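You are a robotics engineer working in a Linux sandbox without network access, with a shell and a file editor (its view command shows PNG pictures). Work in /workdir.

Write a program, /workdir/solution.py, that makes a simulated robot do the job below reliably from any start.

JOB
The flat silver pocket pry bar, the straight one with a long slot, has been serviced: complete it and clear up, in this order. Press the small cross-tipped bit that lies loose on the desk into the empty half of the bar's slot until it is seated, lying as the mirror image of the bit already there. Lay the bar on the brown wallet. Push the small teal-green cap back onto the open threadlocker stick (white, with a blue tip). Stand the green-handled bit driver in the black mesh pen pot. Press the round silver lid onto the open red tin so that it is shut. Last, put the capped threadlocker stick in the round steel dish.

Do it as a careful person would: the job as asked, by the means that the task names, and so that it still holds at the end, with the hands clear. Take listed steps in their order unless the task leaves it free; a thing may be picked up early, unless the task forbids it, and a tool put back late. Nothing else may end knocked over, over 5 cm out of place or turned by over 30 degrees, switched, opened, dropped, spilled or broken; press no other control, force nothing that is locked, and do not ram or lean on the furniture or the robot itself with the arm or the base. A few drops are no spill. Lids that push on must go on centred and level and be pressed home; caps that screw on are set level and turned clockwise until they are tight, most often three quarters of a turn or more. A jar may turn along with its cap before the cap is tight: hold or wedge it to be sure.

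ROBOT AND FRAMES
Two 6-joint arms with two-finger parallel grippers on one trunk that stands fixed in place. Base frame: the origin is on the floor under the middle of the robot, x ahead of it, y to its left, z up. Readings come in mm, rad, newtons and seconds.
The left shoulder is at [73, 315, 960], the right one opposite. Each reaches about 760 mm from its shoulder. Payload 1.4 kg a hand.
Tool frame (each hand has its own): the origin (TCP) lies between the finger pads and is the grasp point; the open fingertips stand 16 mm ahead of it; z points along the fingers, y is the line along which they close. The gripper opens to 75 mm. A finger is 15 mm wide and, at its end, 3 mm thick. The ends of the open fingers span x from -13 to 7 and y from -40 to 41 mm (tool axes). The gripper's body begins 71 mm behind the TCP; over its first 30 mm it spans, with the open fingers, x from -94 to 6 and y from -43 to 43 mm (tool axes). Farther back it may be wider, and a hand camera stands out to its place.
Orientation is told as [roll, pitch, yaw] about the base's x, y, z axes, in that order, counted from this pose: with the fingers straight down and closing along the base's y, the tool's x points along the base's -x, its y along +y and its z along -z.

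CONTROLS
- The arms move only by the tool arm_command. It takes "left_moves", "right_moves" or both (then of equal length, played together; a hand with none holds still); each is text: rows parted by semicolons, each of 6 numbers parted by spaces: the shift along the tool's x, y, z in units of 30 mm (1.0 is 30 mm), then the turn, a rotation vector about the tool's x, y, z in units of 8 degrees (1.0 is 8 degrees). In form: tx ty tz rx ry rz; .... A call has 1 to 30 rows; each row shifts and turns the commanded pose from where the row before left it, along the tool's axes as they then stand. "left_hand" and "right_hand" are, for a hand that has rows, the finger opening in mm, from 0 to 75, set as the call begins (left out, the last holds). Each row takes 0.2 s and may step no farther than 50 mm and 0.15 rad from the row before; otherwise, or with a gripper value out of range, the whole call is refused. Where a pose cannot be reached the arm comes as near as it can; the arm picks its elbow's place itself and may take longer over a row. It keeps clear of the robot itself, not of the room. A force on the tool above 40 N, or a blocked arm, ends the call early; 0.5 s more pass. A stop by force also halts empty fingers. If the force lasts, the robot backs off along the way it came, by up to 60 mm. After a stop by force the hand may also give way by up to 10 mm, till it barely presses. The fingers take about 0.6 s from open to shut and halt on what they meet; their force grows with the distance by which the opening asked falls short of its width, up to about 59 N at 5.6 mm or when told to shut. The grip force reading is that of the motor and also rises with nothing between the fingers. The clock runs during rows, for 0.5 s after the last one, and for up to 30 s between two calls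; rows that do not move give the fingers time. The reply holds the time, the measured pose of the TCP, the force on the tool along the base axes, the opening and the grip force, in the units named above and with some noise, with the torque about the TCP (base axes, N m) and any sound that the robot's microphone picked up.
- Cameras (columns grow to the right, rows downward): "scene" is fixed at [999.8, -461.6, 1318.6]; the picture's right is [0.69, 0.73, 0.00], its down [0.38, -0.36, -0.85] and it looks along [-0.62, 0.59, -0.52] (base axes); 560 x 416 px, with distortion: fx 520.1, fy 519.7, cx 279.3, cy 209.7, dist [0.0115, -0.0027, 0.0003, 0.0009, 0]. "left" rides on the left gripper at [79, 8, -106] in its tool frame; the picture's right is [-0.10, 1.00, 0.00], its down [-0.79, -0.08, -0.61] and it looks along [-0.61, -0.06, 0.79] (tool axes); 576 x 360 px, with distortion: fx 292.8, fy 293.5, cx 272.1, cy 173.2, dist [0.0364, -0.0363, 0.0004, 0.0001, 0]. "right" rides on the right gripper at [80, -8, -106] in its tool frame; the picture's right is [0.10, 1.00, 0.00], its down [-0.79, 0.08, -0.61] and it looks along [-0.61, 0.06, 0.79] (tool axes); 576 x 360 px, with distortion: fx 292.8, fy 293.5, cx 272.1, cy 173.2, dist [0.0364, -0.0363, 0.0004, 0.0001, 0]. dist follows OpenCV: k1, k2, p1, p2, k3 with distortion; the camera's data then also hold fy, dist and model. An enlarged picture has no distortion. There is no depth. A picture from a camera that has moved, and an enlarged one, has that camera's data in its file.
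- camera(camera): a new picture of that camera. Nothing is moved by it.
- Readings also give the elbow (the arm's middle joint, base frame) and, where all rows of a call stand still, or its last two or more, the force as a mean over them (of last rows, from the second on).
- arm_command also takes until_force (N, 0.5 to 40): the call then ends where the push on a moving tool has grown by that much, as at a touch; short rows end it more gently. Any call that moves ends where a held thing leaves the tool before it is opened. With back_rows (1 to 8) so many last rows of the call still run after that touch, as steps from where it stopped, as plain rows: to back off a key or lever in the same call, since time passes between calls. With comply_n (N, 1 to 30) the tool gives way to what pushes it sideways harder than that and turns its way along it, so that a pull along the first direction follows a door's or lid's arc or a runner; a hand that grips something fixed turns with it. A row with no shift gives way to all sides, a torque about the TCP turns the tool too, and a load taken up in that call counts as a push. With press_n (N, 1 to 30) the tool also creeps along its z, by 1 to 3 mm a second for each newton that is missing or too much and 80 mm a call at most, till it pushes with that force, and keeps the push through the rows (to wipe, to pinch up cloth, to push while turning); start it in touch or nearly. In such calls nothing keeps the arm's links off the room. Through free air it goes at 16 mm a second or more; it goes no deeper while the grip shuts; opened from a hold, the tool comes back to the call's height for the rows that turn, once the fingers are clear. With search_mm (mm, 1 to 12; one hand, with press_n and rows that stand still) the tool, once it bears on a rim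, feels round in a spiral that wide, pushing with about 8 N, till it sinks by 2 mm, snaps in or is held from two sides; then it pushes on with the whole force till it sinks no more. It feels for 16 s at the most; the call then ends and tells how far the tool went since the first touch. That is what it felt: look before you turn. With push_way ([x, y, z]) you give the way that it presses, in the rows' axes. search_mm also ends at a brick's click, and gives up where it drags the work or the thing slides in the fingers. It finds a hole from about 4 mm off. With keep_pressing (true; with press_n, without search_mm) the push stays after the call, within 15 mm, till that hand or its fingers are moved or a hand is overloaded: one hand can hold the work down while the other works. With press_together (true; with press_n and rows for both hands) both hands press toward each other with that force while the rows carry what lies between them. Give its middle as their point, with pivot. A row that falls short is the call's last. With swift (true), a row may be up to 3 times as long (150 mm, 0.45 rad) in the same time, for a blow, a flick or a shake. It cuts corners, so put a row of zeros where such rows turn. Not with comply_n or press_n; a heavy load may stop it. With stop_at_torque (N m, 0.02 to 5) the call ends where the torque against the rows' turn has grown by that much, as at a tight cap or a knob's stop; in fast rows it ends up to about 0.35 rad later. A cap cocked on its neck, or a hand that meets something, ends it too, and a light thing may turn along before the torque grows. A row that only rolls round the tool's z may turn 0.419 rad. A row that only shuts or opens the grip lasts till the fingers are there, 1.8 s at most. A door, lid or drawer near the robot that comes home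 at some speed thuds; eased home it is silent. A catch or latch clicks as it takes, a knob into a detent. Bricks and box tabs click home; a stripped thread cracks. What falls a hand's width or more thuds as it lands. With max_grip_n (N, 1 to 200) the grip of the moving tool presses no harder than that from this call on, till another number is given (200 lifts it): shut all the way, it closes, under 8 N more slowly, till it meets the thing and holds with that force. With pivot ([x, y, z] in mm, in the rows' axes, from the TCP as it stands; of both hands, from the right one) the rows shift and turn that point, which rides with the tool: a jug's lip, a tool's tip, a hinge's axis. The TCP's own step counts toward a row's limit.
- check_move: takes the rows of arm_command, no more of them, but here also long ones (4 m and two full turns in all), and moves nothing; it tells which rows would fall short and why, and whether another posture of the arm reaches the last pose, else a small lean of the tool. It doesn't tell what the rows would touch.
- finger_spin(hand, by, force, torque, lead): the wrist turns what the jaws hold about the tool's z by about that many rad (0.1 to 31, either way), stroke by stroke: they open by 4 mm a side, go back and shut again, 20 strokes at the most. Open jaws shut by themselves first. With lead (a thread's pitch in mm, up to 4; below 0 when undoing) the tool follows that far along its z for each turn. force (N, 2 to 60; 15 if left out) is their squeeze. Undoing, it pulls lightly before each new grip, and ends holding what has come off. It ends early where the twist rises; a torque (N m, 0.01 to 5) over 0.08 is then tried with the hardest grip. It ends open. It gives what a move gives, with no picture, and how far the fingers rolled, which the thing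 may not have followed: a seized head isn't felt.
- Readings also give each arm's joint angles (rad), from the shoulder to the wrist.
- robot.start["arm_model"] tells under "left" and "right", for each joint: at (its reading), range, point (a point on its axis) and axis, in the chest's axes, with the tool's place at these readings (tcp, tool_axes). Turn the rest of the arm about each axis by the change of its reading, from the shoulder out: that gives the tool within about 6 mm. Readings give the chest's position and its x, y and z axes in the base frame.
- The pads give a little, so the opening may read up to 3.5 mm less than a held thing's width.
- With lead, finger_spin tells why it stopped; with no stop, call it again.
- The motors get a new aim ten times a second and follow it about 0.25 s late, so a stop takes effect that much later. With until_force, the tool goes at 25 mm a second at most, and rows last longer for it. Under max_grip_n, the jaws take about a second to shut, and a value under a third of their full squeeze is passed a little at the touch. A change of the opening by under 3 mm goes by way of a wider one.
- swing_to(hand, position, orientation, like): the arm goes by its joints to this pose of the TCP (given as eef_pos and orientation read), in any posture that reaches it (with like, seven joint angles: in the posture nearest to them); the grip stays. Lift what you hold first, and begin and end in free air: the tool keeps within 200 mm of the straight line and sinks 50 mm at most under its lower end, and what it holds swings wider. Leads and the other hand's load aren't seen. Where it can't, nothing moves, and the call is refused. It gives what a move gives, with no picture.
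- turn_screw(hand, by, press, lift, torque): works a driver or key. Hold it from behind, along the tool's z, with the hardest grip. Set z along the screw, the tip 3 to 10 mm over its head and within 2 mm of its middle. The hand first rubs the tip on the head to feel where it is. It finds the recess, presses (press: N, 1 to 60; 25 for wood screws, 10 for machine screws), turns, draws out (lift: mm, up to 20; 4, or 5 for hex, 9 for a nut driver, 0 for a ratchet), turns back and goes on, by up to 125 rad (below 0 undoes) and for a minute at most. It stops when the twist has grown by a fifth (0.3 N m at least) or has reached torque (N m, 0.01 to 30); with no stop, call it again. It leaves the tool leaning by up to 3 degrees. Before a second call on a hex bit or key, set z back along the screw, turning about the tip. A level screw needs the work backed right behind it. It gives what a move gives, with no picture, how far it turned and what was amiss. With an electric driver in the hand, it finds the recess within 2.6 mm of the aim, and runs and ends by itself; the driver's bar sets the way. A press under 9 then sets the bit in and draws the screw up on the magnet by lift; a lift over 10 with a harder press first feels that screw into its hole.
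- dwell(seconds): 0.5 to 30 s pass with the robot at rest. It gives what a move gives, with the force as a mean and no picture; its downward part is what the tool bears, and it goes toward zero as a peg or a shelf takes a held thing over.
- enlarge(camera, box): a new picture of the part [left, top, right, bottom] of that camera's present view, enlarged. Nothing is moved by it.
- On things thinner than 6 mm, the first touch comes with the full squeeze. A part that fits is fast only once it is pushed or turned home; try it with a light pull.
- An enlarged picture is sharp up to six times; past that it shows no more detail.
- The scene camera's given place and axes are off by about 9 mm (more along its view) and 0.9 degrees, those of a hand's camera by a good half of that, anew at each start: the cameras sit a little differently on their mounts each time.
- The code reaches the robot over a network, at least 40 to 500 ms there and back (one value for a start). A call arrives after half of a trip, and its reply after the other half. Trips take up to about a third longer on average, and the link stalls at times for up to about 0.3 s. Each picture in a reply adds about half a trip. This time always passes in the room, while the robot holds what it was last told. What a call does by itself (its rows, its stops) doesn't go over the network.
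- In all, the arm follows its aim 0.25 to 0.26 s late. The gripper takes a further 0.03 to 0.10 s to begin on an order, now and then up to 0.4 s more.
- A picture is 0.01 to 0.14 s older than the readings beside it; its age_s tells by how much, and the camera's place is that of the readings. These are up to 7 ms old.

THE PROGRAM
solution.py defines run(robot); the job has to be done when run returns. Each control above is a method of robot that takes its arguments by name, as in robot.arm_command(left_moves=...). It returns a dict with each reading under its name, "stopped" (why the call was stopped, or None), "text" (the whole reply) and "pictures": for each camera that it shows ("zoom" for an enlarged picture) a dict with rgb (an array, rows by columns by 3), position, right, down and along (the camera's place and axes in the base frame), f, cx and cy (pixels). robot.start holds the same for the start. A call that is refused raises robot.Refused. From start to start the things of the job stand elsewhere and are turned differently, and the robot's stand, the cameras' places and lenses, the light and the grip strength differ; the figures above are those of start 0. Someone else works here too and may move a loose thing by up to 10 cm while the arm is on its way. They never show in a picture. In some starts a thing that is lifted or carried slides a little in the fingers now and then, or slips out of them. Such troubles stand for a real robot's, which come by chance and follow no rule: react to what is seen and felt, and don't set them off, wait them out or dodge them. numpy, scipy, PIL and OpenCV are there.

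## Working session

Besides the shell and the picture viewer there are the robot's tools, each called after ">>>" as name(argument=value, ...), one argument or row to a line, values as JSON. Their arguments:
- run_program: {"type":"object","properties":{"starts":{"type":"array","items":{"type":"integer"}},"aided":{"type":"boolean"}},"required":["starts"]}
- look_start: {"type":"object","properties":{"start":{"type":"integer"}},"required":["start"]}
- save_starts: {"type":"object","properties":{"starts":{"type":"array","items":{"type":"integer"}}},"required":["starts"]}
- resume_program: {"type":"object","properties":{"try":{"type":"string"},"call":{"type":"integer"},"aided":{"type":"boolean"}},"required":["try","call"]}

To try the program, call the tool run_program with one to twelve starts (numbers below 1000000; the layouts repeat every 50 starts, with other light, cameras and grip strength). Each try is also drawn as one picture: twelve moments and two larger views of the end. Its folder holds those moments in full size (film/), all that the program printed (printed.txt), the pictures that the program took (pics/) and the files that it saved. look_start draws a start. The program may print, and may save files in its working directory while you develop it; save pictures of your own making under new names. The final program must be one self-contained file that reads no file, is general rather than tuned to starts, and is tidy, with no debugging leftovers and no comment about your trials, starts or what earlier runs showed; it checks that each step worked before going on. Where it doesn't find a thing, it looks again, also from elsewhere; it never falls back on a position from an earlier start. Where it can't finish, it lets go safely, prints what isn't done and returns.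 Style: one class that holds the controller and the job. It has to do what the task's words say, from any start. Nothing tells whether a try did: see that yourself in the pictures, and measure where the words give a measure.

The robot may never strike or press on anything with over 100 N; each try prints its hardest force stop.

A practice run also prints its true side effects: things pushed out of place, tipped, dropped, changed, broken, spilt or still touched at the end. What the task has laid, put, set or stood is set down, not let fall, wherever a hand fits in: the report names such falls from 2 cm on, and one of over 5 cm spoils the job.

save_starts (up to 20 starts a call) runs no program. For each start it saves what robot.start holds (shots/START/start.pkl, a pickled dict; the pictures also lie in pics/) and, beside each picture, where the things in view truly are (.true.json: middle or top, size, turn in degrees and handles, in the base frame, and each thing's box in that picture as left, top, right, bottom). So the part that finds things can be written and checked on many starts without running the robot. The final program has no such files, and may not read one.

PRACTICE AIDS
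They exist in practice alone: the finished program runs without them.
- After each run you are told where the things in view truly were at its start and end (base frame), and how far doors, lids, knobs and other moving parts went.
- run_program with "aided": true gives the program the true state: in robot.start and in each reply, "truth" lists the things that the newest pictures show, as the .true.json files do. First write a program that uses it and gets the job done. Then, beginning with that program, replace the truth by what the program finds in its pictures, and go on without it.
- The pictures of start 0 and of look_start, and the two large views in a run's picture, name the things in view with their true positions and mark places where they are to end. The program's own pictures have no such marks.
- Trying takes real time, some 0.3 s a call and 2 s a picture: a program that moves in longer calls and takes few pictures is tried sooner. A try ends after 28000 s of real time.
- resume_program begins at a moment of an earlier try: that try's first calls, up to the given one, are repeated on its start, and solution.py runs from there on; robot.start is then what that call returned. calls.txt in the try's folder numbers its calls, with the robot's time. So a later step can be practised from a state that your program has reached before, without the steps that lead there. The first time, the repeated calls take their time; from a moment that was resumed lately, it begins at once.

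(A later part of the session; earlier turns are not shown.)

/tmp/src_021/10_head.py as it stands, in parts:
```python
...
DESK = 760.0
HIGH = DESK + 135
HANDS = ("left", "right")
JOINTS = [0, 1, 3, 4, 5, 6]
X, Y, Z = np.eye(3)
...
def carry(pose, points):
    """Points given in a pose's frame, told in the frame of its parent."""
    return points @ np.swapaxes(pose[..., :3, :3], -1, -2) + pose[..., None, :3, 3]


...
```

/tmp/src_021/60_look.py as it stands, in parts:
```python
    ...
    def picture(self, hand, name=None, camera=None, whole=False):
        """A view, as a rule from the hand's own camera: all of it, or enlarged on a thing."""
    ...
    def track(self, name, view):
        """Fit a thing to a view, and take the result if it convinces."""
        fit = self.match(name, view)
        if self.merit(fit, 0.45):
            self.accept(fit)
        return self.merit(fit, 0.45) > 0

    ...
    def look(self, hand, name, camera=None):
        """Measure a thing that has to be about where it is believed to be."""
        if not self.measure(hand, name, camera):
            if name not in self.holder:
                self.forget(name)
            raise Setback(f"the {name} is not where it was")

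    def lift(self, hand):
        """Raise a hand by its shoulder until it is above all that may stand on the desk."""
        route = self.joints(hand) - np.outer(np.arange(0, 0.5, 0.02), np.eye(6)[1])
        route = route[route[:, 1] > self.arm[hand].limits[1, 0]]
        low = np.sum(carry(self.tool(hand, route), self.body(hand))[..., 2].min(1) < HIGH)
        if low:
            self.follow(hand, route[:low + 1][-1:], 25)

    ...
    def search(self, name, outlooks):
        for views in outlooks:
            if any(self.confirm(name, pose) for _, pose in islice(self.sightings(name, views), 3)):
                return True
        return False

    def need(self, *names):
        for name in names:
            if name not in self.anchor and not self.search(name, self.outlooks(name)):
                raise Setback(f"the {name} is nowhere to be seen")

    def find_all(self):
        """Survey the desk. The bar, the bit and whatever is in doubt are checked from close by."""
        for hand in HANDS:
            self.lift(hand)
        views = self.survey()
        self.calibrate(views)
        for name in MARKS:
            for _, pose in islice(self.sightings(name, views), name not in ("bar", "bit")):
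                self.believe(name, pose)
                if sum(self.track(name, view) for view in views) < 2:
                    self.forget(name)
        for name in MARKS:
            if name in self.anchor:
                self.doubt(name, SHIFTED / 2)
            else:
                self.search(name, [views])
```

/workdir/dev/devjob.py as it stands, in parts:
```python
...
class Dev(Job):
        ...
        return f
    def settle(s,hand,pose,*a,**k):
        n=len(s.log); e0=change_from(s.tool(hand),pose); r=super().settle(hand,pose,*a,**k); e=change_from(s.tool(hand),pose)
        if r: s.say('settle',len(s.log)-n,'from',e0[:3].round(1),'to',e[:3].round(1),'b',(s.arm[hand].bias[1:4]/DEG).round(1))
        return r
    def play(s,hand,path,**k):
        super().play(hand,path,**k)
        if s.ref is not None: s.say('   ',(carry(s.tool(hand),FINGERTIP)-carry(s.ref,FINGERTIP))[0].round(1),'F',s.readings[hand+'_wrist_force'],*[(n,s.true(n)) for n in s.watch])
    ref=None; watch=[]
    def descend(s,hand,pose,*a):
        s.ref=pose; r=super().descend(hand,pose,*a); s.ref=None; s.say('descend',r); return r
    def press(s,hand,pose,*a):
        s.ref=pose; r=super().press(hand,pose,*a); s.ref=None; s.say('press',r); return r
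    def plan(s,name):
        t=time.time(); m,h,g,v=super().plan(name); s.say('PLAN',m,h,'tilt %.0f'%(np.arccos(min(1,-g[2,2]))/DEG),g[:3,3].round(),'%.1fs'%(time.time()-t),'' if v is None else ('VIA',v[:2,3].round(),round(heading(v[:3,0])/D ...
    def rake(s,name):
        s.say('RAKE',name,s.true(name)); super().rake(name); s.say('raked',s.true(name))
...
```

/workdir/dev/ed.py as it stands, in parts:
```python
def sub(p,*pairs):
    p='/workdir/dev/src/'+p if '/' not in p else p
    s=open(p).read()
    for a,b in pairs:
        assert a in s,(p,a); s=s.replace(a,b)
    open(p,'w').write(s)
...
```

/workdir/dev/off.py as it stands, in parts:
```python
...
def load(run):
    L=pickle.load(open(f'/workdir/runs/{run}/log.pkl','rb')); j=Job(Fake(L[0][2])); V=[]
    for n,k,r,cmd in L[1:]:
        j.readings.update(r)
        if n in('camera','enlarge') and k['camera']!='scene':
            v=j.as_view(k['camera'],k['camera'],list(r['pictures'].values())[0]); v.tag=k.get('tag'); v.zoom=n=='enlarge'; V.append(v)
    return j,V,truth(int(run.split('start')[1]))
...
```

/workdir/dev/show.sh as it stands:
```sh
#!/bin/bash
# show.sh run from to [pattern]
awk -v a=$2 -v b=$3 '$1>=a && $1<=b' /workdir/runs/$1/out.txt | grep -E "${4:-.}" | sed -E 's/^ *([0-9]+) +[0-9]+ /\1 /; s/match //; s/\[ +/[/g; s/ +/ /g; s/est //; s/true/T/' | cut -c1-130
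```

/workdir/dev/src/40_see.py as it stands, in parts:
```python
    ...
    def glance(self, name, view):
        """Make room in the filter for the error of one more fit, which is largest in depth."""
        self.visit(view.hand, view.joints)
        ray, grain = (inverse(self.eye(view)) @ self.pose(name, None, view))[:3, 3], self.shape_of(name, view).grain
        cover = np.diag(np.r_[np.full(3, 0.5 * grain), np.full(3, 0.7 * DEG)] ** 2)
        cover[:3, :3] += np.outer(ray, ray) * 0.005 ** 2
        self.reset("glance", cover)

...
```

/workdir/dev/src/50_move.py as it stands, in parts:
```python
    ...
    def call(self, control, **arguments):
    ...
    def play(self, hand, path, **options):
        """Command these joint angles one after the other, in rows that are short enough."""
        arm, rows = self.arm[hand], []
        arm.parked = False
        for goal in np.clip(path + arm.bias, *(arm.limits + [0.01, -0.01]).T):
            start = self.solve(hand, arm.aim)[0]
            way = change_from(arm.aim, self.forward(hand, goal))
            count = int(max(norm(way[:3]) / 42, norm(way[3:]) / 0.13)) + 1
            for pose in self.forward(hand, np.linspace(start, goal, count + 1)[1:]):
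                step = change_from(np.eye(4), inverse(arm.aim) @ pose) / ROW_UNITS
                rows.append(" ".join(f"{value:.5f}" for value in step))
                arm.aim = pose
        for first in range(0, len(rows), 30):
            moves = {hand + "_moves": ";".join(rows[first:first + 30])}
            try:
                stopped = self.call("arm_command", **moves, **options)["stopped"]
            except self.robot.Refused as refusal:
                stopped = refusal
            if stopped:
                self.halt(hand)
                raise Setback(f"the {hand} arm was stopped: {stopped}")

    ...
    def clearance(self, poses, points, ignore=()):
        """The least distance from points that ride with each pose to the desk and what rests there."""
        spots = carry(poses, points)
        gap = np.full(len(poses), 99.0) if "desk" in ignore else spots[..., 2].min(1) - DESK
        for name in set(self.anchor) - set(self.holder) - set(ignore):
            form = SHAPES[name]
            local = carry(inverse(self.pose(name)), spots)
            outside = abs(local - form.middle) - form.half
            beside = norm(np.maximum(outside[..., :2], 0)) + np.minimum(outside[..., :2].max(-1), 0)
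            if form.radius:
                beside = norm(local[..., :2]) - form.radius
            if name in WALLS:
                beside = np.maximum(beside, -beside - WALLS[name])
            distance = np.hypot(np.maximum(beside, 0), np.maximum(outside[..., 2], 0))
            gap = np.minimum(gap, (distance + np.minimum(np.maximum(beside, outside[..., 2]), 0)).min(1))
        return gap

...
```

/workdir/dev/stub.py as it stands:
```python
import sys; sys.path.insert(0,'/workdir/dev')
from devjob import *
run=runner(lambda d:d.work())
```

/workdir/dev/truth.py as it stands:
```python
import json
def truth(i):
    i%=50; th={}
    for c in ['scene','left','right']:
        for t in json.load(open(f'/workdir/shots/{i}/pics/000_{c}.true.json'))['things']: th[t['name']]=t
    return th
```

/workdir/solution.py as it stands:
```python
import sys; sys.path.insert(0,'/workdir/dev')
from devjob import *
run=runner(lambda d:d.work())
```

>>> run_program(
  starts=[6],
  aided=true,
)

```text
start 6: the program ran to its end; ended at 15 s after 30 calls; force stops 0; side effects: none; picture: runs/024_start6/film.png
truly, at the start (base frame, mm): pocket pry bar middle [601.0, 300.0, 764.0], turned -92.0 degrees; wallet middle [524.0, 115.0, 769.0], turned -126.0 degrees; threadlocker stick middle [402.0, -15.0, 794.0], turned -95.0 degrees; magnetic bit handle middle [258.0, 53.0, 771.0], turned -68.0 degrees; pen pot middle [441.0, -260.0, 809.0], turned 34.0 degrees; lever-lid tin middle [378.0, 83.0, 789.0], turned 71.0 degrees; steel parts dish middle [543.0, -81.0, 781.0], turned -15.0 degrees; tin lid middle [370.0, 280.0, 764.0], turned -90.0 degrees; cross bit middle [461.0, 260.0, 763.0], turned -90.0 degrees; right cross screw middle [579.0,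 -288.0, 777.0], turned -84.0 degrees; left cross screw middle [576.0, -264.0, 777.0], turned -84.0 degrees; left slotted screw middle [581.0, -312.0, 777.0], turned -84.0 degrees; screw test block middle [580.0, -300.0, 770.0], turned -84.0 degrees; right slotted screw middle [584.0, -336.0, 777.0], turned -84.0 degrees; pry bar cover plate middle [601.0, 312.0, 768.0], turned -92.0 degrees; flat bit middle [601.0, 311.0, 766.0], turned -92.0 degrees
truly, at the end (base frame, mm): pocket pry bar middle [601.0, 300.0, 764.0], turned -92.0 degrees; wallet middle [524.0, 115.0, 769.0], turned -126.0 degrees; threadlocker stick middle [402.0, -15.0, 794.0], turned -95.0 degrees; magnetic bit handle middle [258.0, 53.0, 771.0], turned -68.0 degrees; pen pot middle [441.0, -260.0, 809.0], turned 34.0 degrees; lever-lid tin middle [378.0, 83.0, 789.0], turned 71.0 degrees; steel parts dish middle [543.0, -81.0, 781.0], turned -15.0 degrees; tin lid middle [370.0, 280.0, 764.0], turned -90.0 degrees; cross bit middle [461.0, 260.0, 763.0], turned -90.0 degrees; right slotted screw middle [584.0, -336.0, 777.0], turned -84.0 degrees; left slotted screw middle [581.0, -312.0, 777.0], turned -84.0 degrees; pencil middle [630.0, -435.0, 764.0], turned -4.0 degrees; socket-end screw middle [603.0, 361.0, 767.0], turned -92.0 degrees; screw test block middle [580.0, -300.0, 770.0], turned -84.0 degrees; right cross screw middle [579.0, -288.0, 777.0], turned -84.0 degrees; marker pen middle [640.0, -400.0, 769.0], turned 2.0 degrees
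```

```bash
cd /workdir; cp dev/stub.py solution.py; cut -c10-330 runs/024_start6/out.txt
```

```text
 left 200 800 0 0 [107.  10. 139.  31.  90.  -0.] left hand would fall short: row 9, 10, 11, 12, 13, 14, 15, 16, 17, 18, 19, 20, 21, 22, 23, 24, 25, 26, 27, 28, 29, 30 (row 9: the arm would meet the robot's body; short by 10.0 mm and 0.052 rad; no clear posture reaches the last pose from here)
 left 260 800 0 0 [107.  21. 124.  35.  90.  -0.] left hand would fall short: row 13, 14, 15, 16, 17, 18, 19, 20, 21, 22, 23, 24, 25, 26, 27, 28, 29, 30 (row 13: the arm would meet the robot's body; short by 15.0 mm and 0.052 rad; no clear posture reaches the last pose from here)
 left 260 900 0 0 [107.  10. 112.  58.  90.  -0.] left hand would fall short: row 26, 27, 28, 29, 30 (row 26: the arm would meet the robot's body; short by 12.0 mm and 0.052 rad; no clear posture reaches the last pose from here)
 left 330 800 0 0 [107.  33. 104.  42.  90.  -0.] left hand would fall short: row 15, 16, 17, 18, 19, 20, 21, 22, 23, 24, 25, 26, 27, 28, 29, 30 (row 15: the arm would meet the robot's body; short by 9.0 mm and 0.035 rad; no clear posture reaches the last pose from here)
 left 400 800 0 0 [107.  47.  80.  53.  90.  -0.] left hand would fall short: row 17, 18, 19, 20, 21, 22, 23, 24, 25, 26, 27, 28, 29, 30 (row 17: the arm would meet the robot's body; short by 15.0 mm and 0.035 rad; no clear posture reaches the last pose from here)
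 left 400 900 0 0 [107.  41.  67.  72.  90.  -0.] left hand would fall short: row 28, 29, 30 (row 28: the arm would meet the robot's body; short by 21.0 mm and 0.052 rad; no clear posture reaches the last pose from here; it does with the tool turned by [-0.244, 0.454, 0.0] rad about the base axes)
 left 500 800 0 0 [107.  81.  14.  85.  90.  -0.] left hand would fall short: row 1, 2, 3, 4, 5, 6, 7, 8, 9, 10, 11, 12, 13, 14, 15, 16, 17, 18, 19, 20, 21, 22, 23, 24, 25, 26, 27, 28, 29, 30 (row 1: the arm can't take that pose from this posture; short by 18.0 mm and 0.035 rad; no clear posture reaches the last pose fr
 left 400 800 60 0 [102.  43.  88.  49.  90.  55.] left hand would fall short: row 19, 20, 21, 22, 23, 24, 25, 26, 27, 28, 29, 30 (row 19: the arm would meet the robot's body; short by 14.0 mm and 0.035 rad; no clear posture reaches the last pose from here)
 left 400 800 -60 0 [112.  43.  88.  49.  90. -55.] left hand would fall short: row 15, 16, 17, 18, 19, 20, 21, 22, 23, 24, 25, 26, 27, 28, 29, 30 (row 15: the arm would meet the robot's body; short by 17.0 mm and 0.035 rad; no clear posture reaches the last pose from here)
 left 400 800 0 50 [107.  21. 142. -33.  90.  -0.] left hand would fall short: row 16, 17, 18, 19, 20, 21, 22, 23, 24, 25, 26, 27, 28, 29, 30 (row 16: the arm would meet the robot's body; short by 16.0 mm and 0.035 rad; no clear posture reaches the last pose from here)
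 left 550 800 0 50 [107.  44. 101. -14.  90.  -0.] left hand would fall short: row 19, 20, 21, 22, 23, 24, 25, 26, 27, 28, 29, 30 (row 19: the arm would meet the robot's body; short by 30.0 mm and 0.052 rad; no clear posture reaches the last pose from here)
 left 300 900 60 0 [100.  14. 107.  59.  90.  53.] left hand would fall short: row 28, 29, 30 (row 28: the arm would meet the robot's body; short by 4.0 mm and 0.017 rad; no clear posture reaches the last pose from here)
 left 300 900 -60 0 [114.  14. 107.  59.  90. -53.] left hand would fall short: row 23, 24, 25, 26, 27, 28, 29, 30 (row 23: the arm would meet the robot's body; short by 15.0 mm and 0.052 rad; no clear posture reaches the last pose from here)
 right 200 800 0 0 [107.  10. 139.  31.  90.  -0.] right hand would fall short: row 9, 10, 11, 12, 13, 14, 15, 16, 17, 18, 19, 20, 21, 22, 23, 24, 25, 26, 27, 28, 29, 30 (row 9: the arm would meet the robot's body; short by 10.0 mm and 0.052 rad; no clear posture reaches the last pose from here)
 right 260 800 0 0 [107.  21. 124.  35.  90.  -0.] right hand would fall short: row 13, 14, 15, 16, 17, 18, 19, 20, 21, 22, 23, 24, 25, 26, 27, 28, 29, 30 (row 13: the arm would meet the robot's body; short by 16.0 mm and 0.052 rad; no clear posture reaches the last pose from here)
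 right 260 900 0 0 [107.  10. 112.  58.  90.  -0.] right hand would fall short: row 26, 27, 28, 29, 30 (row 26: the arm would meet the robot's body; short by 12.0 mm and 0.052 rad; no clear posture reaches the last pose from here)
 right 330 800 0 0 [107.  33. 104.  42.  90.  -0.] right hand would fall short: row 15, 16, 17, 18, 19, 20, 21, 22, 23, 24, 25, 26, 27, 28, 29, 30 (row 15: the arm would meet the robot's body; short by 9.0 mm and 0.035 rad; no clear posture reaches the last pose from here)
 right 400 800 0 0 [107.  47.  80.  53.  90.  -0.] right hand would fall short: row 17, 18, 19, 20, 21, 22, 23, 24, 25, 26, 27, 28, 29, 30 (row 17: the arm would meet the robot's body; short by 15.0 mm and 0.035 rad; no clear posture reaches the last pose from here)
 right 400 900 0 0 [107.  41.  67.  72.  90.  -0.] right hand would fall short: row 28, 29, 30 (row 28: the arm would meet the robot's body; short by 21.0 mm and 0.052 rad; no clear posture reaches the last pose from here; it does with the tool turned by [0.244, 0.454, 0.0] rad about the base axes)
 right 500 800 0 0 [107.  81.  14.  85.  90.  -0.] right hand would fall short: row 1, 2, 3, 4, 5, 6, 7, 8, 9, 10, 11, 12, 13, 14, 15, 16, 17, 18, 19, 20, 21, 22, 23, 24, 25, 26, 27, 28, 29, 30 (row 1: the arm can't take that pose from this posture; short by 19.0 mm and 0.035 rad; no clear posture reaches the last pose 
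 right 400 800 60 0 [102.  43.  88.  49.  90.  55.] right hand would fall short: row 19, 20, 21, 22, 23, 24, 25, 26, 27, 28, 29, 30 (row 19: the arm would meet the robot's body; short by 15.0 mm and 0.035 rad; no clear posture reaches the last pose from here)
 right 400 800 -60 0 [112.  43.  88.  49.  90. -55.] right hand would fall short: row 15, 16, 17, 18, 19, 20, 21, 22, 23, 24, 25, 26, 27, 28, 29, 30 (row 15: the arm would meet the robot's body; short by 17.0 mm and 0.035 rad; no clear posture reaches the last pose from here)
 right 400 800 0 50 [107.  21. 142. -33.  90.  -0.] right hand would fall short: row 16, 17, 18, 19, 20, 21, 22, 23, 24, 25, 26, 27, 28, 29, 30 (row 16: the arm would meet the robot's body; short by 15.0 mm and 0.035 rad; no clear posture reaches the last pose from here)
 right 550 800 0 50 [107.  44. 101. -14.  90.  -0.] right hand would fall short: row 19, 20, 21, 22, 23, 24, 25, 26, 27, 28, 29, 30 (row 19: the arm would meet the robot's body; short by 30.0 mm and 0.052 rad; no clear posture reaches the last pose from here)
 right 300 900 60 0 [100.  14. 107.  59.  90.  53.] right hand would fall short: row 29, 30 (row 29: the arm would meet the robot's body; short by 19.0 mm and 0.07 rad; no clear posture reaches the last pose from here)
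 right 300 900 -60 0 [114.  14. 107.  59.  90. -53.] right hand would fall short: row 23, 24, 25, 26, 27, 28, 29, 30 (row 23: the arm would meet the robot's body; short by 15.0 mm and 0.052 rad; no clear posture reaches the last pose from here)
```

```bash
cd /workdir/dev; python - <<'E'
import pickle,glob,re,collections
c=collections.Counter(); ex={}
for f in sorted(glob.glob('/workdir/runs/02[01]_*/log.pkl')):
    for i,(n,k,r,_) in enumerate(pickle.load(open(f,'rb'))[1:]):
        if n=='arm_command':
            t=r['text'].split('clock')[0]; key=re.sub(r'[-\d., ]+',' ',t)[:200]; c[key]+=1; ex[key]=(f[14:25],i,t[:400],[x for x in r if x not in('truth',)][:3])
for k,v in c.most_common(12): print(v,ex[k])
E
./show.sh 021_start0 0 2000 'STEP|SETBACK|PLAN|SOUND'
```

```text
2033 ('021_start8/', 299, '', ['stopped', 'text', 'clock'])
34 STEP seat_bit
34 PLAN bit left tilt 10 [-6. -0. 17.] 0.4s 
78 SOUND snap
80 STEP lay_bar
80 PLAN bar left tilt 15 [-2. 0. 19.] 0.5s 
104 STEP cap_stick
104 PLAN cap left tilt 39 [-3. 2. 21.] 0.6s 
133 SETBACK Setback("the cap caught on the stick's tip")
154 SETBACK Setback("the cap caught on the stick's tip")
173 SETBACK Setback("the cap caught on the stick's tip")
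197 SETBACK Setback("the cap caught on the stick's tip")
212 SETBACK Setback("the cap caught on the stick's tip")
258 SETBACK Setback("the cap caught on the stick's tip")
285 SOUND snap
289 STEP stand_driver
289 PLAN driver left tilt 20 [-49. 0. 19.] 28.0s 
297 SETBACK Setback('the driver is not where it was')
305 PLAN driver right tilt 0 [-44. 0. 20.] 3.2s ('VIA', array([432., -46.]), -20)
323 PLAN driver right tilt 20 [-49. 0. 19.] 0.7s 
364 STEP shut_tin
364 PLAN lid left tilt 15 [-2. 1. 19.] 0.3s 
420 SOUND snap
422 STEP put_stick
422 PLAN capped stick left tilt 45 [-4. 2. 53.] 0.7s 
```

```bash
cd /workdir/dev; python - <<'E'
import pickle,glob,re,collections
L=pickle.load(open('/workdir/runs/021_start6/log.pkl','rb'))
n=0
for i,(c,k,r,_) in enumerate(L[1:]):
    if 'reach' in r['text']:
        n+=1
        if n in(1,2): print(i,[l for l in r['text'].split('\n') if 'reach' in l],[x for x in r if '_' not in x])
print(n)
E
./show.sh 021_start0 104 156
```

```text
175 ["right hand out of reach, approached as far as the arm can: row 26 (row 26: the arm would meet the robot's body; short by 4.0 mm and 0.052 rad)"] ['stopped', 'text', 'clock', 'right hand out of reach, approached as far as the arm can', "right joints allow a turn about the tool's z of", 'chest position', 'chest axes', 'truth', 'pictures']
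177 ["right hand out of reach, approached as far as the arm can: row 1 (row 1: the arm would meet the robot's body; short by 5.0 mm and 0.017 rad)"] ['stopped', 'text', 'clock', 'right hand out of reach, approached as far as the arm can', "right joints allow a turn about the tool's z of", 'chest position', 'chest axes', 'truth', 'pictures']
36
104 l f650 wallet sc0.91 q0.70 sh0.53 su3 [555.7 297.9 769. ] 126 0 T [559 301 769] 126 0
104 STEP cap_stick
104 PLAN cap left tilt 39 [-3. 2. 21.] 0.6s 
107 l f1367 cap sc0.90 q0.90 sh0.72 su6 [617.3 55. 772. ] 1 0 T [622 56 772] -45 0
108 settle 1 from [-4.4 -2.2 -42.8] to [1.8 -0.4 -0.4] b [-0.2 -0. 0.1]
109 l f1150 cap sc0.80 q0.88 sh1.00 su9 [617.7 53.9 772. ] 1 0 T [622 56 772] -45 0
112 settle 3 from [2.2 -2.5 -0.3] to [-0.6 -0.3 -0.2] b [-0. 0.2 0.1]
113 l f1158 cap sc0.82 q0.88 sh1.00 su6 [618. 53.9 772. ] 1 0 T [622 56 772] -45 0
114 settle 1 from [0.3 0.3 -24.2] to [0.9 1.5 -0.8] b [-0. 0.2 0.1]
115 l f1158 cap sc0.76 q0.85 sh1.00 su3 [618.1 53.6 772. ] 1 0 T [622 56 772] -45 0
116 TAKE cap width 19.8 [10.7 0.6 18.6]
118 l f1001 cap sc0.80 q0.77 sh0.69 su0 [613.8 54.9 779.1] 1 0 T [617 57 778] -45 1
120 l f1053 cap sc0.82 q0.94 sh0.69 su0 [555. -22.2 867.8] -0 1 T [557 -22 868] -46 1
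121 l f1002 stick sc0.88 q0.80 sh0.59 su2 [556.4 -22.4 794. ] -1 0 T [561 -23 794] -52 0
123 settle 2 from [1.3 -0.8 -18.3] to [-0.2 -0.2 -0.2] b [-0.2 0.5 -0.2]
124 l f1105 cap sc0.69 q0.91 sh0.69 su0 [556.9 -22.5 849.4] -1 0 T [559 -22 850] -47 1
125 l f815 stick sc0.85 q0.83 sh0.69 su1 [556.3 -22.3 794. ] -1 0 T [561 -23 794] -52 0
129 settle 4 from [-0.4 0.1 -6.4] to [0.7 0.3 -0.4] b [-0.2 0.1 -0.2]
130 l f1120 cap sc0.65 q0.88 sh0.68 su0 [555.6 -22.7 843.3] -2 1 T [558 -22 844] -47 1
131 l f752 stick sc0.84 q0.82 sh0.65 su1 [556.2 -22.3 794. ] -2 0 T [561 -23 794] -52 0
132 [4.3 -1.8 10.5] F [-1.2, 0.5, 2.5]
133 [3.3 -2.2 11.5] F [3.6, -2.6, 0.8]
133 descend True
133 SETBACK Setback("the cap caught on the stick's tip")
135 l f1053 cap sc0.79 q0.96 sh0.68 su0 [567.9 -30.5 912.7] -2 8 T [569 -31 914] -48 9
137 l f1064 cap sc0.85 q0.88 sh0.68 su0 [555.4 -21.9 868.5] -2 0 T [557 -22 870] -47 0
138 l f1093 stick sc0.84 q0.81 sh0.57 su0 [556.3 -22.4 794. ] -2 0 T [561 -23 794] -52 0
139 settle 1 from [1.1 -0.6 -19.2] to [1.1 -0.1 -0.5] b [0. 0.1 -0.1]
140 l f1109 cap sc0.68 q0.91 sh0.68 su0 [555.5 -22.4 849.8] -2 0 T [558 -22 851] -47 0
141 l f819 stick sc0.84 q0.83 sh0.69 su0 [556.3 -22.4 794. ] -2 0 T [561 -23 794] -52 0
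144 settle 3 from [1. -0.2 -7.1] to [-0.5 0.2 -0. ] b [0.1 -0. -0.1]
145 l f1120 cap sc0.61 q0.91 sh0.68 su0 [556.9 -22.7 843. ] -1 1 T [558 -23 844] -47 1
146 l f752 stick sc0.85 q0.82 sh0.64 su2 [556.4 -22.2 794. ] -2 0 T [561 -23 794] -52 0
147 settle 1 from [-0.2 0.9 0.1] to [0.5 -0.1 0.8] b [0.1 -0.1 -0.1]
148 l f1121 cap sc0.64 q0.90 sh0.68 su0 [556. -22. 842.1] -2 0 T [558 -22 843] -48 0
149 l f742 stick sc0.82 q0.84 sh0.65 su1 [556.5 -22.1 794. ] -2 0 T [561 -23 794] -52 0
150 settle 1 from [0.6 0.2 0.8] to [0.2 -0.3 0.6] b [0.1 -0. -0.2]
151 l f1132 cap sc0.68 q0.90 sh0.68 su0 [556.4 -21.7 842.2] -3 0 T [558 -22 843] -48 1
152 l f747 stick sc0.85 q0.85 sh0.65 su0 [556.5 -22.1 794. ] -2 0 T [561 -23 794] -52 0
153 [5.2 -3.7 10.5] F [-1.3, 0.5, 3.4]
154 [2.3 -2.6 11.2] F [3.6, -2.8, 1.4]
154 descend True
154 SETBACK Setback("the cap caught on the stick's tip")
156 l f1063 cap sc0.75 q0.95 sh0.67 su0 [566.3 -29.4 909.1] -2 8 T [568 -29 910] -48 8
```

```bash
cd /workdir/dev; python - <<'E'
import pickle,glob,re,collections
for f in sorted(glob.glob('/workdir/runs/02[01]_*/log.pkl')):
    L=pickle.load(open(f,'rb')); h=[(i,l[-110:]) for i,(c,k,r,_) in enumerate(L[1:]) for l in r['text'].split('\n') if 'of reach' in l]
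    print(f[14:25],len(h),h[:2])
from truth import truth
T=truth(0)
for n in T: print(n,T[n]['size'] if 'size' in T[n] else T[n])
E
grep -h -A1 -E "match . f[0-9]+ stick" /workdir/runs/0{18,19,20,21}_*/out.txt | grep " F " | cut -c1-70 | head -30
```

```text
020_start0/ 0 []
020_start14 0 []
020_start2/ 0 []
020_start6/ 0 []
021_start0/ 0 []
021_start2/ 0 []
021_start6/ 36 [(175, "hed as far as the arm can: row 26 (row 26: the arm would meet the robot's body; short by 4.0 mm and 0.052 rad)"), (177, "ached as far as the arm can: row 1 (row 1: the arm would meet the robot's body; short by 5.0 mm and 0.017 rad)")]
021_start8/ 0 []
pocket pry bar [156.0, 18.0, 7.0]
wallet [110.0, 92.0, 18.0]
threadlocker stick [20.0, 20.0, 68.0]
magnetic bit handle [122.0, 26.0, 23.0]
pen pot [80.0, 80.0, 98.0]
lever-lid tin [75.0, 73.0, 58.0]
steel parts dish [150.0, 146.0, 42.0]
vernier calliper [164.0, 47.0, 3.0]
calliper slide {'name': 'calliper slide', 'centre': [99.0, 734.0, 764.0], 'moves': 'slides', 'axis': [0.71, -0.71, -0.02], 'now': -0.0, 'shut_open': [0.0, 100.0]}
pry bar cover plate [132.0, 18.0, 2.0]
flat bit [25.0, 7.0, 6.0]
polishing cloth {'name': 'polishing cloth', 'centre': [353.0, 892.0, 761.0], 'corners': [[485.0, 892.0, 762.0], [346.0, 1028.0, 762.0], [207.0, 888.0, 761.0], [346.0, 752.0, 761.0]], 'top_z': 763.0}
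cross bit [25.0, 7.0, 6.0]
bunch of keys [70.0, 64.0, 7.0]
kitchen scale [170.0, 220.0, 18.0]
tin lid [70.0, 68.0, 7.0]
128   188     [ 2.9 -1.8  5. ] F [-1.8, 2.0, 2.1]
180   255     [-0.2  0.1  0.7] F [-1.9, -1.1, 0.6]
128   219     [ 5.1 -4.3 10.7] F [0.0, 0.4, 4.0]
146   212     [-0.2 -0.8  0.6] F [-0.3, 0.0, 1.8]
138   204     [-0.1 -1.2  1.3] F [0.6, 0.1, 1.9]
141   227     [-0.1 -0.5  2.1] F [-0.2, 0.3, 1.3]
132   196     [ 4.3 -1.8 10.5] F [-1.2, 0.5, 2.5]
153   216     [ 5.2 -3.7 10.5] F [-1.3, 0.5, 3.4]
172   235     [ 4.  -2.  10.4] F [-2.9, 2.4, 1.9]
196   259     [ 5.5 -2.2 10.3] F [-2.0, -0.3, 5.0]
211   274     [ 3.9 -4.  10.5] F [-3.8, 2.5, 2.4]
280   353     [ 1.7 -1.7  3.6] F [-0.8, -0.6, 1.2]
166   266     [0.4 0.3 0.9] F [0.7, -0.2, 2.9]
155   206     [1.5 1.2 2.4] F [-1.1, -0.2, 1.1]
```

```bash
cd /workdir/dev; python - <<'E'
from ed import *
sub('10_head.py',("HIGH = DESK + 135\n","HIGH = DESK + 135\nTRUNK_FRONT, TRUNK_TOP = 155.0, 885.0\n"))
sub('50_move.py',
("""                stopped = self.call("arm_command", **moves, **options)["stopped"]
""","""                reply = self.call("arm_command", **moves, **options)
                stopped = reply["stopped"] or "robot's body" in reply["text"] and "too near the trunk"
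"""),
("""        \"\"\"The least distance from points that ride with each pose to the desk and what rests there.\"\"\"
        spots = carry(poses, points)
        gap = np.full(len(poses), 99.0) if "desk" in ignore else spots[..., 2].min(1) - DESK
""","""        \"\"\"The least distance from points that ride with each pose to the trunk, the desk and what rests there.\"\"\"
        spots = carry(poses, points)
        gap = np.maximum(spots[..., 0] - TRUNK_FRONT, spots[..., 2] - TRUNK_TOP).min(1)
        if "desk" not in ignore:
            gap = np.minimum(gap, spots[..., 2].min(1) - DESK)
"""))
sub('40_see.py',("np.outer(ray, ray) * 0.005 ** 2","np.outer(ray, ray) * 0.012 ** 2"))
sub('60_look.py',
("""            else:
                self.search(name, [views])
""","""            else:
                self.search(name, [views])
        for name in ("wallet", "tin", "dish", "pot"):
            if name in self.anchor:
                self.watch("left", name)
"""),
("""    def lift(self, hand):
""","""    def watch(self, hand, *names):
        \"\"\"Measure things that are close together from the scene camera, as far as it shows them.\"\"\"
        view = self.picture(hand, names[0], "scene")
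        return all([self.track(name, view) for name in names])

    def lift(self, hand):
"""))
sub('70_handle.py',
("""            for name in names:
                self.look(hand, name)
            if not""","""            for name in names:
                self.look(hand, name)
            if "cap" in names and "stick" in names:
                self.watch(hand, "stick", "cap")
            if not"""))
E
python build.py; cat stub.py; cmp stub.py ../solution.py
```

```text
import sys; sys.path.insert(0,'/workdir/dev')
from devjob import *
run=runner(lambda d:d.work())
```

>>> run_program(
  starts=[0,2,6,1],
  aided=true,
)

```text
start 0: the program ran to its end; ended at 65 s after 31 calls; force stops 0; side effects: none; picture: runs/025_start0/film.png
truly, at the start (base frame, mm): pocket pry bar middle [530.0, 460.0, 764.0], turned -47.0 degrees; wallet middle [559.0, 301.0, 769.0], turned 126.0 degrees; threadlocker stick middle [561.0, -23.0, 794.0], turned -52.0 degrees; magnetic bit handle middle [425.0, -75.0, 771.0], turned 25.0 degrees; pen pot middle [684.0, -133.0, 809.0], turned -46.0 degrees; lever-lid tin middle [384.0, 211.0, 789.0], turned -51.0 degrees; steel parts dish middle [691.0, 145.0, 781.0], turned 147.0 degrees; vernier calliper middle [124.0, 693.0, 763.0], turned -45.0 degrees; calliper slide middle [99.0, 734.0, 764.0], slid to -0.0 (shut 0.0, open 100.0); pry bar cover plate middle [522.0, 468.0, 768.0], turned -47.0 degrees; flat bit middle [523.0, 468.0, 766.0], turned -47.0 degrees; polishing cloth middle [353.0, 892.0, 761.0]; cross bit middle [459.0, 332.0, 763.0], turned -45.0 degrees; bunch of keys middle [629.0, 615.0, 763.0], turned -15.0 degrees; kitchen scale middle [109.0, 964.0, 769.0], turned -43.0 degrees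; tin lid middle [276.0, 177.0, 764.0], turned -45.0 degrees
truly, at the end (base frame, mm): pocket pry bar middle [530.0, 460.0, 764.0], turned -47.0 degrees; wallet middle [559.0, 301.0, 769.0], turned 126.0 degrees; threadlocker stick middle [561.0, -23.0, 794.0], turned -52.0 degrees; magnetic bit handle middle [425.0, -75.0, 771.0], turned 25.0 degrees; pen pot middle [684.0, -133.0, 809.0], turned -46.0 degrees; lever-lid tin middle [384.0, 211.0, 789.0], turned -51.0 degrees; steel parts dish middle [691.0, 145.0, 781.0], turned 147.0 degrees; cross bit middle [459.0, 332.0, 763.0], turned -45.0 degrees; pry bar cover plate middle [522.0, 468.0, 768.0], turned -47.0 degrees; flat bit middle [523.0, 468.0, 766.0], turned -47.0 degrees; tin lid middle [276.0, 177.0, 764.0], turned -45.0 degrees; threadlocker cap middle [622.0, 56.0, 772.0], turned -45.0 degrees; wristwatch middle [743.0, 474.0, 765.0], turned -48.0 degrees; bunch of keys middle [629.0, 615.0, 763.0], turned -15.0 degrees; size eight star bit middle [816.0, 205.0, 783.0], turned 45.0 degrees; two millimetre hex bit middle [834.0, 223.0, 783.0], turned 45.0 degrees
truly, parts that move: calliper slide slides from 0 (shut) to 100 (open) mm: -0 at the start, -0 to -0 on the way, -0 at the end
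FAILED TypeError("'list' object is not callable")

start 2: the program ran to its end; ended at 57 s after 29 calls; force stops 0; side effects: none; picture: runs/025_start2/film.png
truly, at the start (base frame, mm): pocket pry bar middle [618.0, 250.0, 764.0], turned -92.0 degrees; wallet middle [487.0, 106.0, 769.0], turned -87.0 degrees; threadlocker stick middle [393.0, 24.0, 794.0], turned -92.0 degrees; magnetic bit handle middle [232.0, 65.0, 771.0], turned -80.0 degrees; pen pot middle [339.0, -214.0, 809.0], turned -104.0 degrees; lever-lid tin middle [352.0, 125.0, 789.0], turned 130.0 degrees; steel parts dish middle [609.0, -93.0, 781.0], turned 95.0 degrees; tin lid middle [320.0, 230.0, 764.0], turned -90.0 degrees; left cross screw middle [526.0, -314.0, 777.0], turned -84.0 degrees; right cross screw middle [529.0, -338.0, 777.0], turned -84.0 degrees; cross bit middle [477.0, 210.0, 763.0], turned -90.0 degrees; screw test block middle [530.0, -350.0, 770.0], turned -84.0 degrees; threadlocker cap middle [397.0, -100.0, 772.0], turned -90.0 degrees; pry bar cover plate middle [618.0, 262.0, 768.0], turned -92.0 degrees; flat bit middle [618.0, 261.0, 766.0], turned -92.0 degrees; marker pen middle [590.0, -450.0, 769.0], turned 2.0 degrees
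truly, at the end (base frame, mm): pocket pry bar middle [618.0, 250.0, 764.0], turned -92.0 degrees; wallet middle [487.0, 106.0, 769.0], turned -87.0 degrees; threadlocker stick middle [393.0, 24.0, 794.0], turned -92.0 degrees; magnetic bit handle middle [232.0, 65.0, 771.0], turned -80.0 degrees; pen pot middle [339.0, -214.0, 809.0], turned -104.0 degrees; lever-lid tin middle [352.0, 125.0, 789.0], turned 130.0 degrees; steel parts dish middle [609.0, -93.0, 781.0], turned 95.0 degrees; cross bit middle [477.0, 210.0, 763.0], turned -90.0 degrees; tin lid middle [320.0, 230.0, 764.0], turned -90.0 degrees; pry bar cover plate middle [618.0, 262.0, 768.0], turned -92.0 degrees; flat bit middle [618.0, 261.0, 766.0], turned -92.0 degrees; right slotted screw middle [534.0, -386.0, 777.0], turned -84.0 degrees; left slotted screw middle [531.0, -362.0, 777.0], turned -84.0 degrees; pencil middle [580.0, -485.0, 764.0], turned -4.0 degrees; screw test block middle [530.0, -350.0, 770.0], turned -84.0 degrees; right cross screw middle [529.0, -338.0, 777.0], turned -84.0 degrees
truly, parts that move: calliper slide slides from 0 (shut) to 100 (open) mm: -0 at the start, -0 to -0 on the way, -0 at the end
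FAILED TypeError("'list' object is not callable")

start 6: the program ran to its end; ended at 63 s after 29 calls; force stops 0; side effects: none; picture: runs/025_start6/film.png
truly, at the start (base frame, mm): pocket pry bar middle [601.0, 300.0, 764.0], turned -92.0 degrees; wallet middle [524.0, 115.0, 769.0], turned -126.0 degrees; threadlocker stick middle [402.0, -15.0, 794.0], turned -95.0 degrees; magnetic bit handle middle [258.0, 53.0, 771.0], turned -68.0 degrees; pen pot middle [441.0, -260.0, 809.0], turned 34.0 degrees; lever-lid tin middle [378.0, 83.0, 789.0], turned 71.0 degrees; steel parts dish middle [543.0, -81.0, 781.0], turned -15.0 degrees; tin lid middle [370.0, 280.0, 764.0], turned -90.0 degrees; cross bit middle [461.0, 260.0, 763.0], turned -90.0 degrees; right cross screw middle [579.0, -288.0, 777.0], turned -84.0 degrees; left cross screw middle [576.0, -264.0, 777.0], turned -84.0 degrees; left slotted screw middle [581.0, -312.0, 777.0], turned -84.0 degrees; screw test block middle [580.0, -300.0, 770.0], turned -84.0 degrees; right slotted screw middle [584.0, -336.0, 777.0], turned -84.0 degrees; pry bar cover plate middle [601.0, 312.0, 768.0], turned -92.0 degrees; flat bit middle [601.0, 311.0, 766.0], turned -92.0 degrees
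truly, at the end (base frame, mm): pocket pry bar middle [601.0, 300.0, 764.0], turned -92.0 degrees; wallet middle [524.0, 115.0, 769.0], turned -126.0 degrees; threadlocker stick middle [402.0, -15.0, 794.0], turned -95.0 degrees; magnetic bit handle middle [258.0, 53.0, 771.0], turned -68.0 degrees; pen pot middle [441.0, -260.0, 809.0], turned 34.0 degrees; lever-lid tin middle [378.0, 83.0, 789.0], turned 71.0 degrees; steel parts dish middle [543.0, -81.0, 781.0], turned -15.0 degrees; cross bit middle [461.0, 260.0, 763.0], turned -90.0 degrees; tin lid middle [370.0, 280.0, 764.0], turned -90.0 degrees; pry bar cover plate middle [601.0, 312.0, 768.0], turned -92.0 degrees; flat bit middle [601.0, 311.0, 766.0], turned -92.0 degrees; right slotted screw middle [584.0, -336.0, 777.0], turned -84.0 degrees; left slotted screw middle [581.0, -312.0, 777.0], turned -84.0 degrees; pencil middle [630.0, -435.0, 764.0], turned -4.0 degrees; screw test block middle [580.0, -300.0, 770.0], turned -84.0 degrees; right cross screw middle [579.0, -288.0, 777.0], turned -84.0 degrees
FAILED TypeError("'list' object is not callable")

start 1: the program ran to its end; ended at 61 s after 29 calls; force stops 0; side effects: none; picture: runs/025_start1/film.png
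truly, at the start (base frame, mm): pocket pry bar middle [475.0, 263.0, 764.0], turned -47.0 degrees; wallet middle [540.0, 106.0, 769.0], turned -45.0 degrees; threadlocker stick middle [498.0, -127.0, 794.0], turned -94.0 degrees; magnetic bit handle middle [530.0, -249.0, 771.0], turned 123.0 degrees; pen pot middle [764.0, -274.0, 809.0], turned -175.0 degrees; lever-lid tin middle [437.0, 3.0, 789.0], turned -152.0 degrees; steel parts dish middle [761.0, -1.0, 781.0], turned 156.0 degrees; socket-end screw middle [434.0, 308.0, 767.0], turned -47.0 degrees; notch screw middle [451.0, 290.0, 767.0], turned -47.0 degrees; pry bar cover plate middle [467.0, 272.0, 768.0], turned -47.0 degrees; flat bit middle [468.0, 271.0, 766.0], turned -47.0 degrees; cross bit middle [404.0, 136.0, 763.0], turned -45.0 degrees; tin lid middle [346.0, 106.0, 764.0], turned -45.0 degrees; threadlocker cap middle [567.0, -140.0, 772.0], turned -45.0 degrees; bunch of keys middle [700.0, 544.0, 763.0], turned -15.0 degrees; vernier calliper middle [70.0, 497.0, 763.0], turned -45.0 degrees
truly, at the end (base frame, mm): pocket pry bar middle [475.0, 263.0, 764.0], turned -47.0 degrees; wallet middle [540.0, 106.0, 769.0], turned -45.0 degrees; threadlocker stick middle [498.0, -127.0, 794.0], turned -94.0 degrees; magnetic bit handle middle [530.0, -249.0, 771.0], turned 123.0 degrees; pen pot middle [764.0, -274.0, 809.0], turned -175.0 degrees; lever-lid tin middle [437.0, 3.0, 789.0], turned -152.0 degrees; steel parts dish middle [761.0, -1.0, 781.0], turned 156.0 degrees; cross bit middle [404.0, 136.0, 763.0], turned -45.0 degrees; tin lid middle [346.0, 106.0, 764.0], turned -45.0 degrees; pry bar cover plate middle [467.0, 272.0, 768.0], turned -47.0 degrees; flat bit middle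 [468.0, 271.0, 766.0], turned -47.0 degrees; threadlocker cap middle [567.0, -140.0, 772.0], turned -45.0 degrees
FAILED TypeError("'list' object is not callable")
```

```bash
cd /workdir; cat > dev/sum.sh <<'E'
#!/bin/bash
# sum.sh runprefix : one block per start
for r in /workdir/runs/$1_*; do echo "== $(basename $r) $(tail -1 $r/out.txt | cut -c1-10) $(grep -E 'All done|Not done|FAILED' $r/printed.txt | cut -c1-100)"
grep -E 'STEP|SETBACK|SEARCH|RAKE|VIA|STOP|Error' $r/out.txt | sed -E "s/^ *([0-9]+) +[0-9]+ /\1 /; s/SETBACK Setback//; s/STEP /#/; s/PLAN //; s/\(.VIA.*/VIA/; s/tilt.*s VIA/VIA/; s/the //g" | cut -c1-90 | tr '\n' ';' ; echo; done
E
chmod +x dev/sum.sh; dev/sum.sh 025
```

```text
== 025_start0  FAILED TypeError("'list' object is not callable")
TypeError: 'list' object is not callable;
== 025_start1  FAILED TypeError("'list' object is not callable")
TypeError: 'list' object is not callable;
== 025_start2  FAILED TypeError("'list' object is not callable")
TypeError: 'list' object is not callable;
== 025_start6  FAILED TypeError("'list' object is not callable")
TypeError: 'list' object is not callable;
```

```bash
cd /workdir/dev; sed -i 's/ref=None; watch=\[\]/ref=None/; s/,\*\[(n,s.true(n)) for n in s.watch\])/)/' devjob.py; grep -n "watch" devjob.py; ./show.sh 025_start0 20 40
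```

```text
27 l f743 bar sc0.65 q0.44 sh0.99 su1 [528.3 459.8 763.5] 133 0 T [530 460 764] -47 0
27 l f743 bar sc0.83 q0.82 sh0.99 su3 [530.5 457.8 763.5] -47 0 T [530 460 764] -47 0
29 l f1430 bit sc0.55 q0.33 sh0.95 su1 [459.2 330.5 763.2] 132 0 T [459 332 763] -45 0
29 l f1430 bit sc0.48 q0.33 sh0.94 su1 [460.3 328.7 763.2] -40 0 T [459 332 763] -45 0
31 l f1724 bit sc0.52 q0.82 sh1.00 su0 [459.1 330. 763.2] 135 0 T [459 332 763] -45 0
31 l f1724 bit sc0.39 q0.70 sh1.00 su4 [468.1 320.9 763.2] -44 0 T [459 332 763] -45 0
31 Traceback (most recent call last):
```

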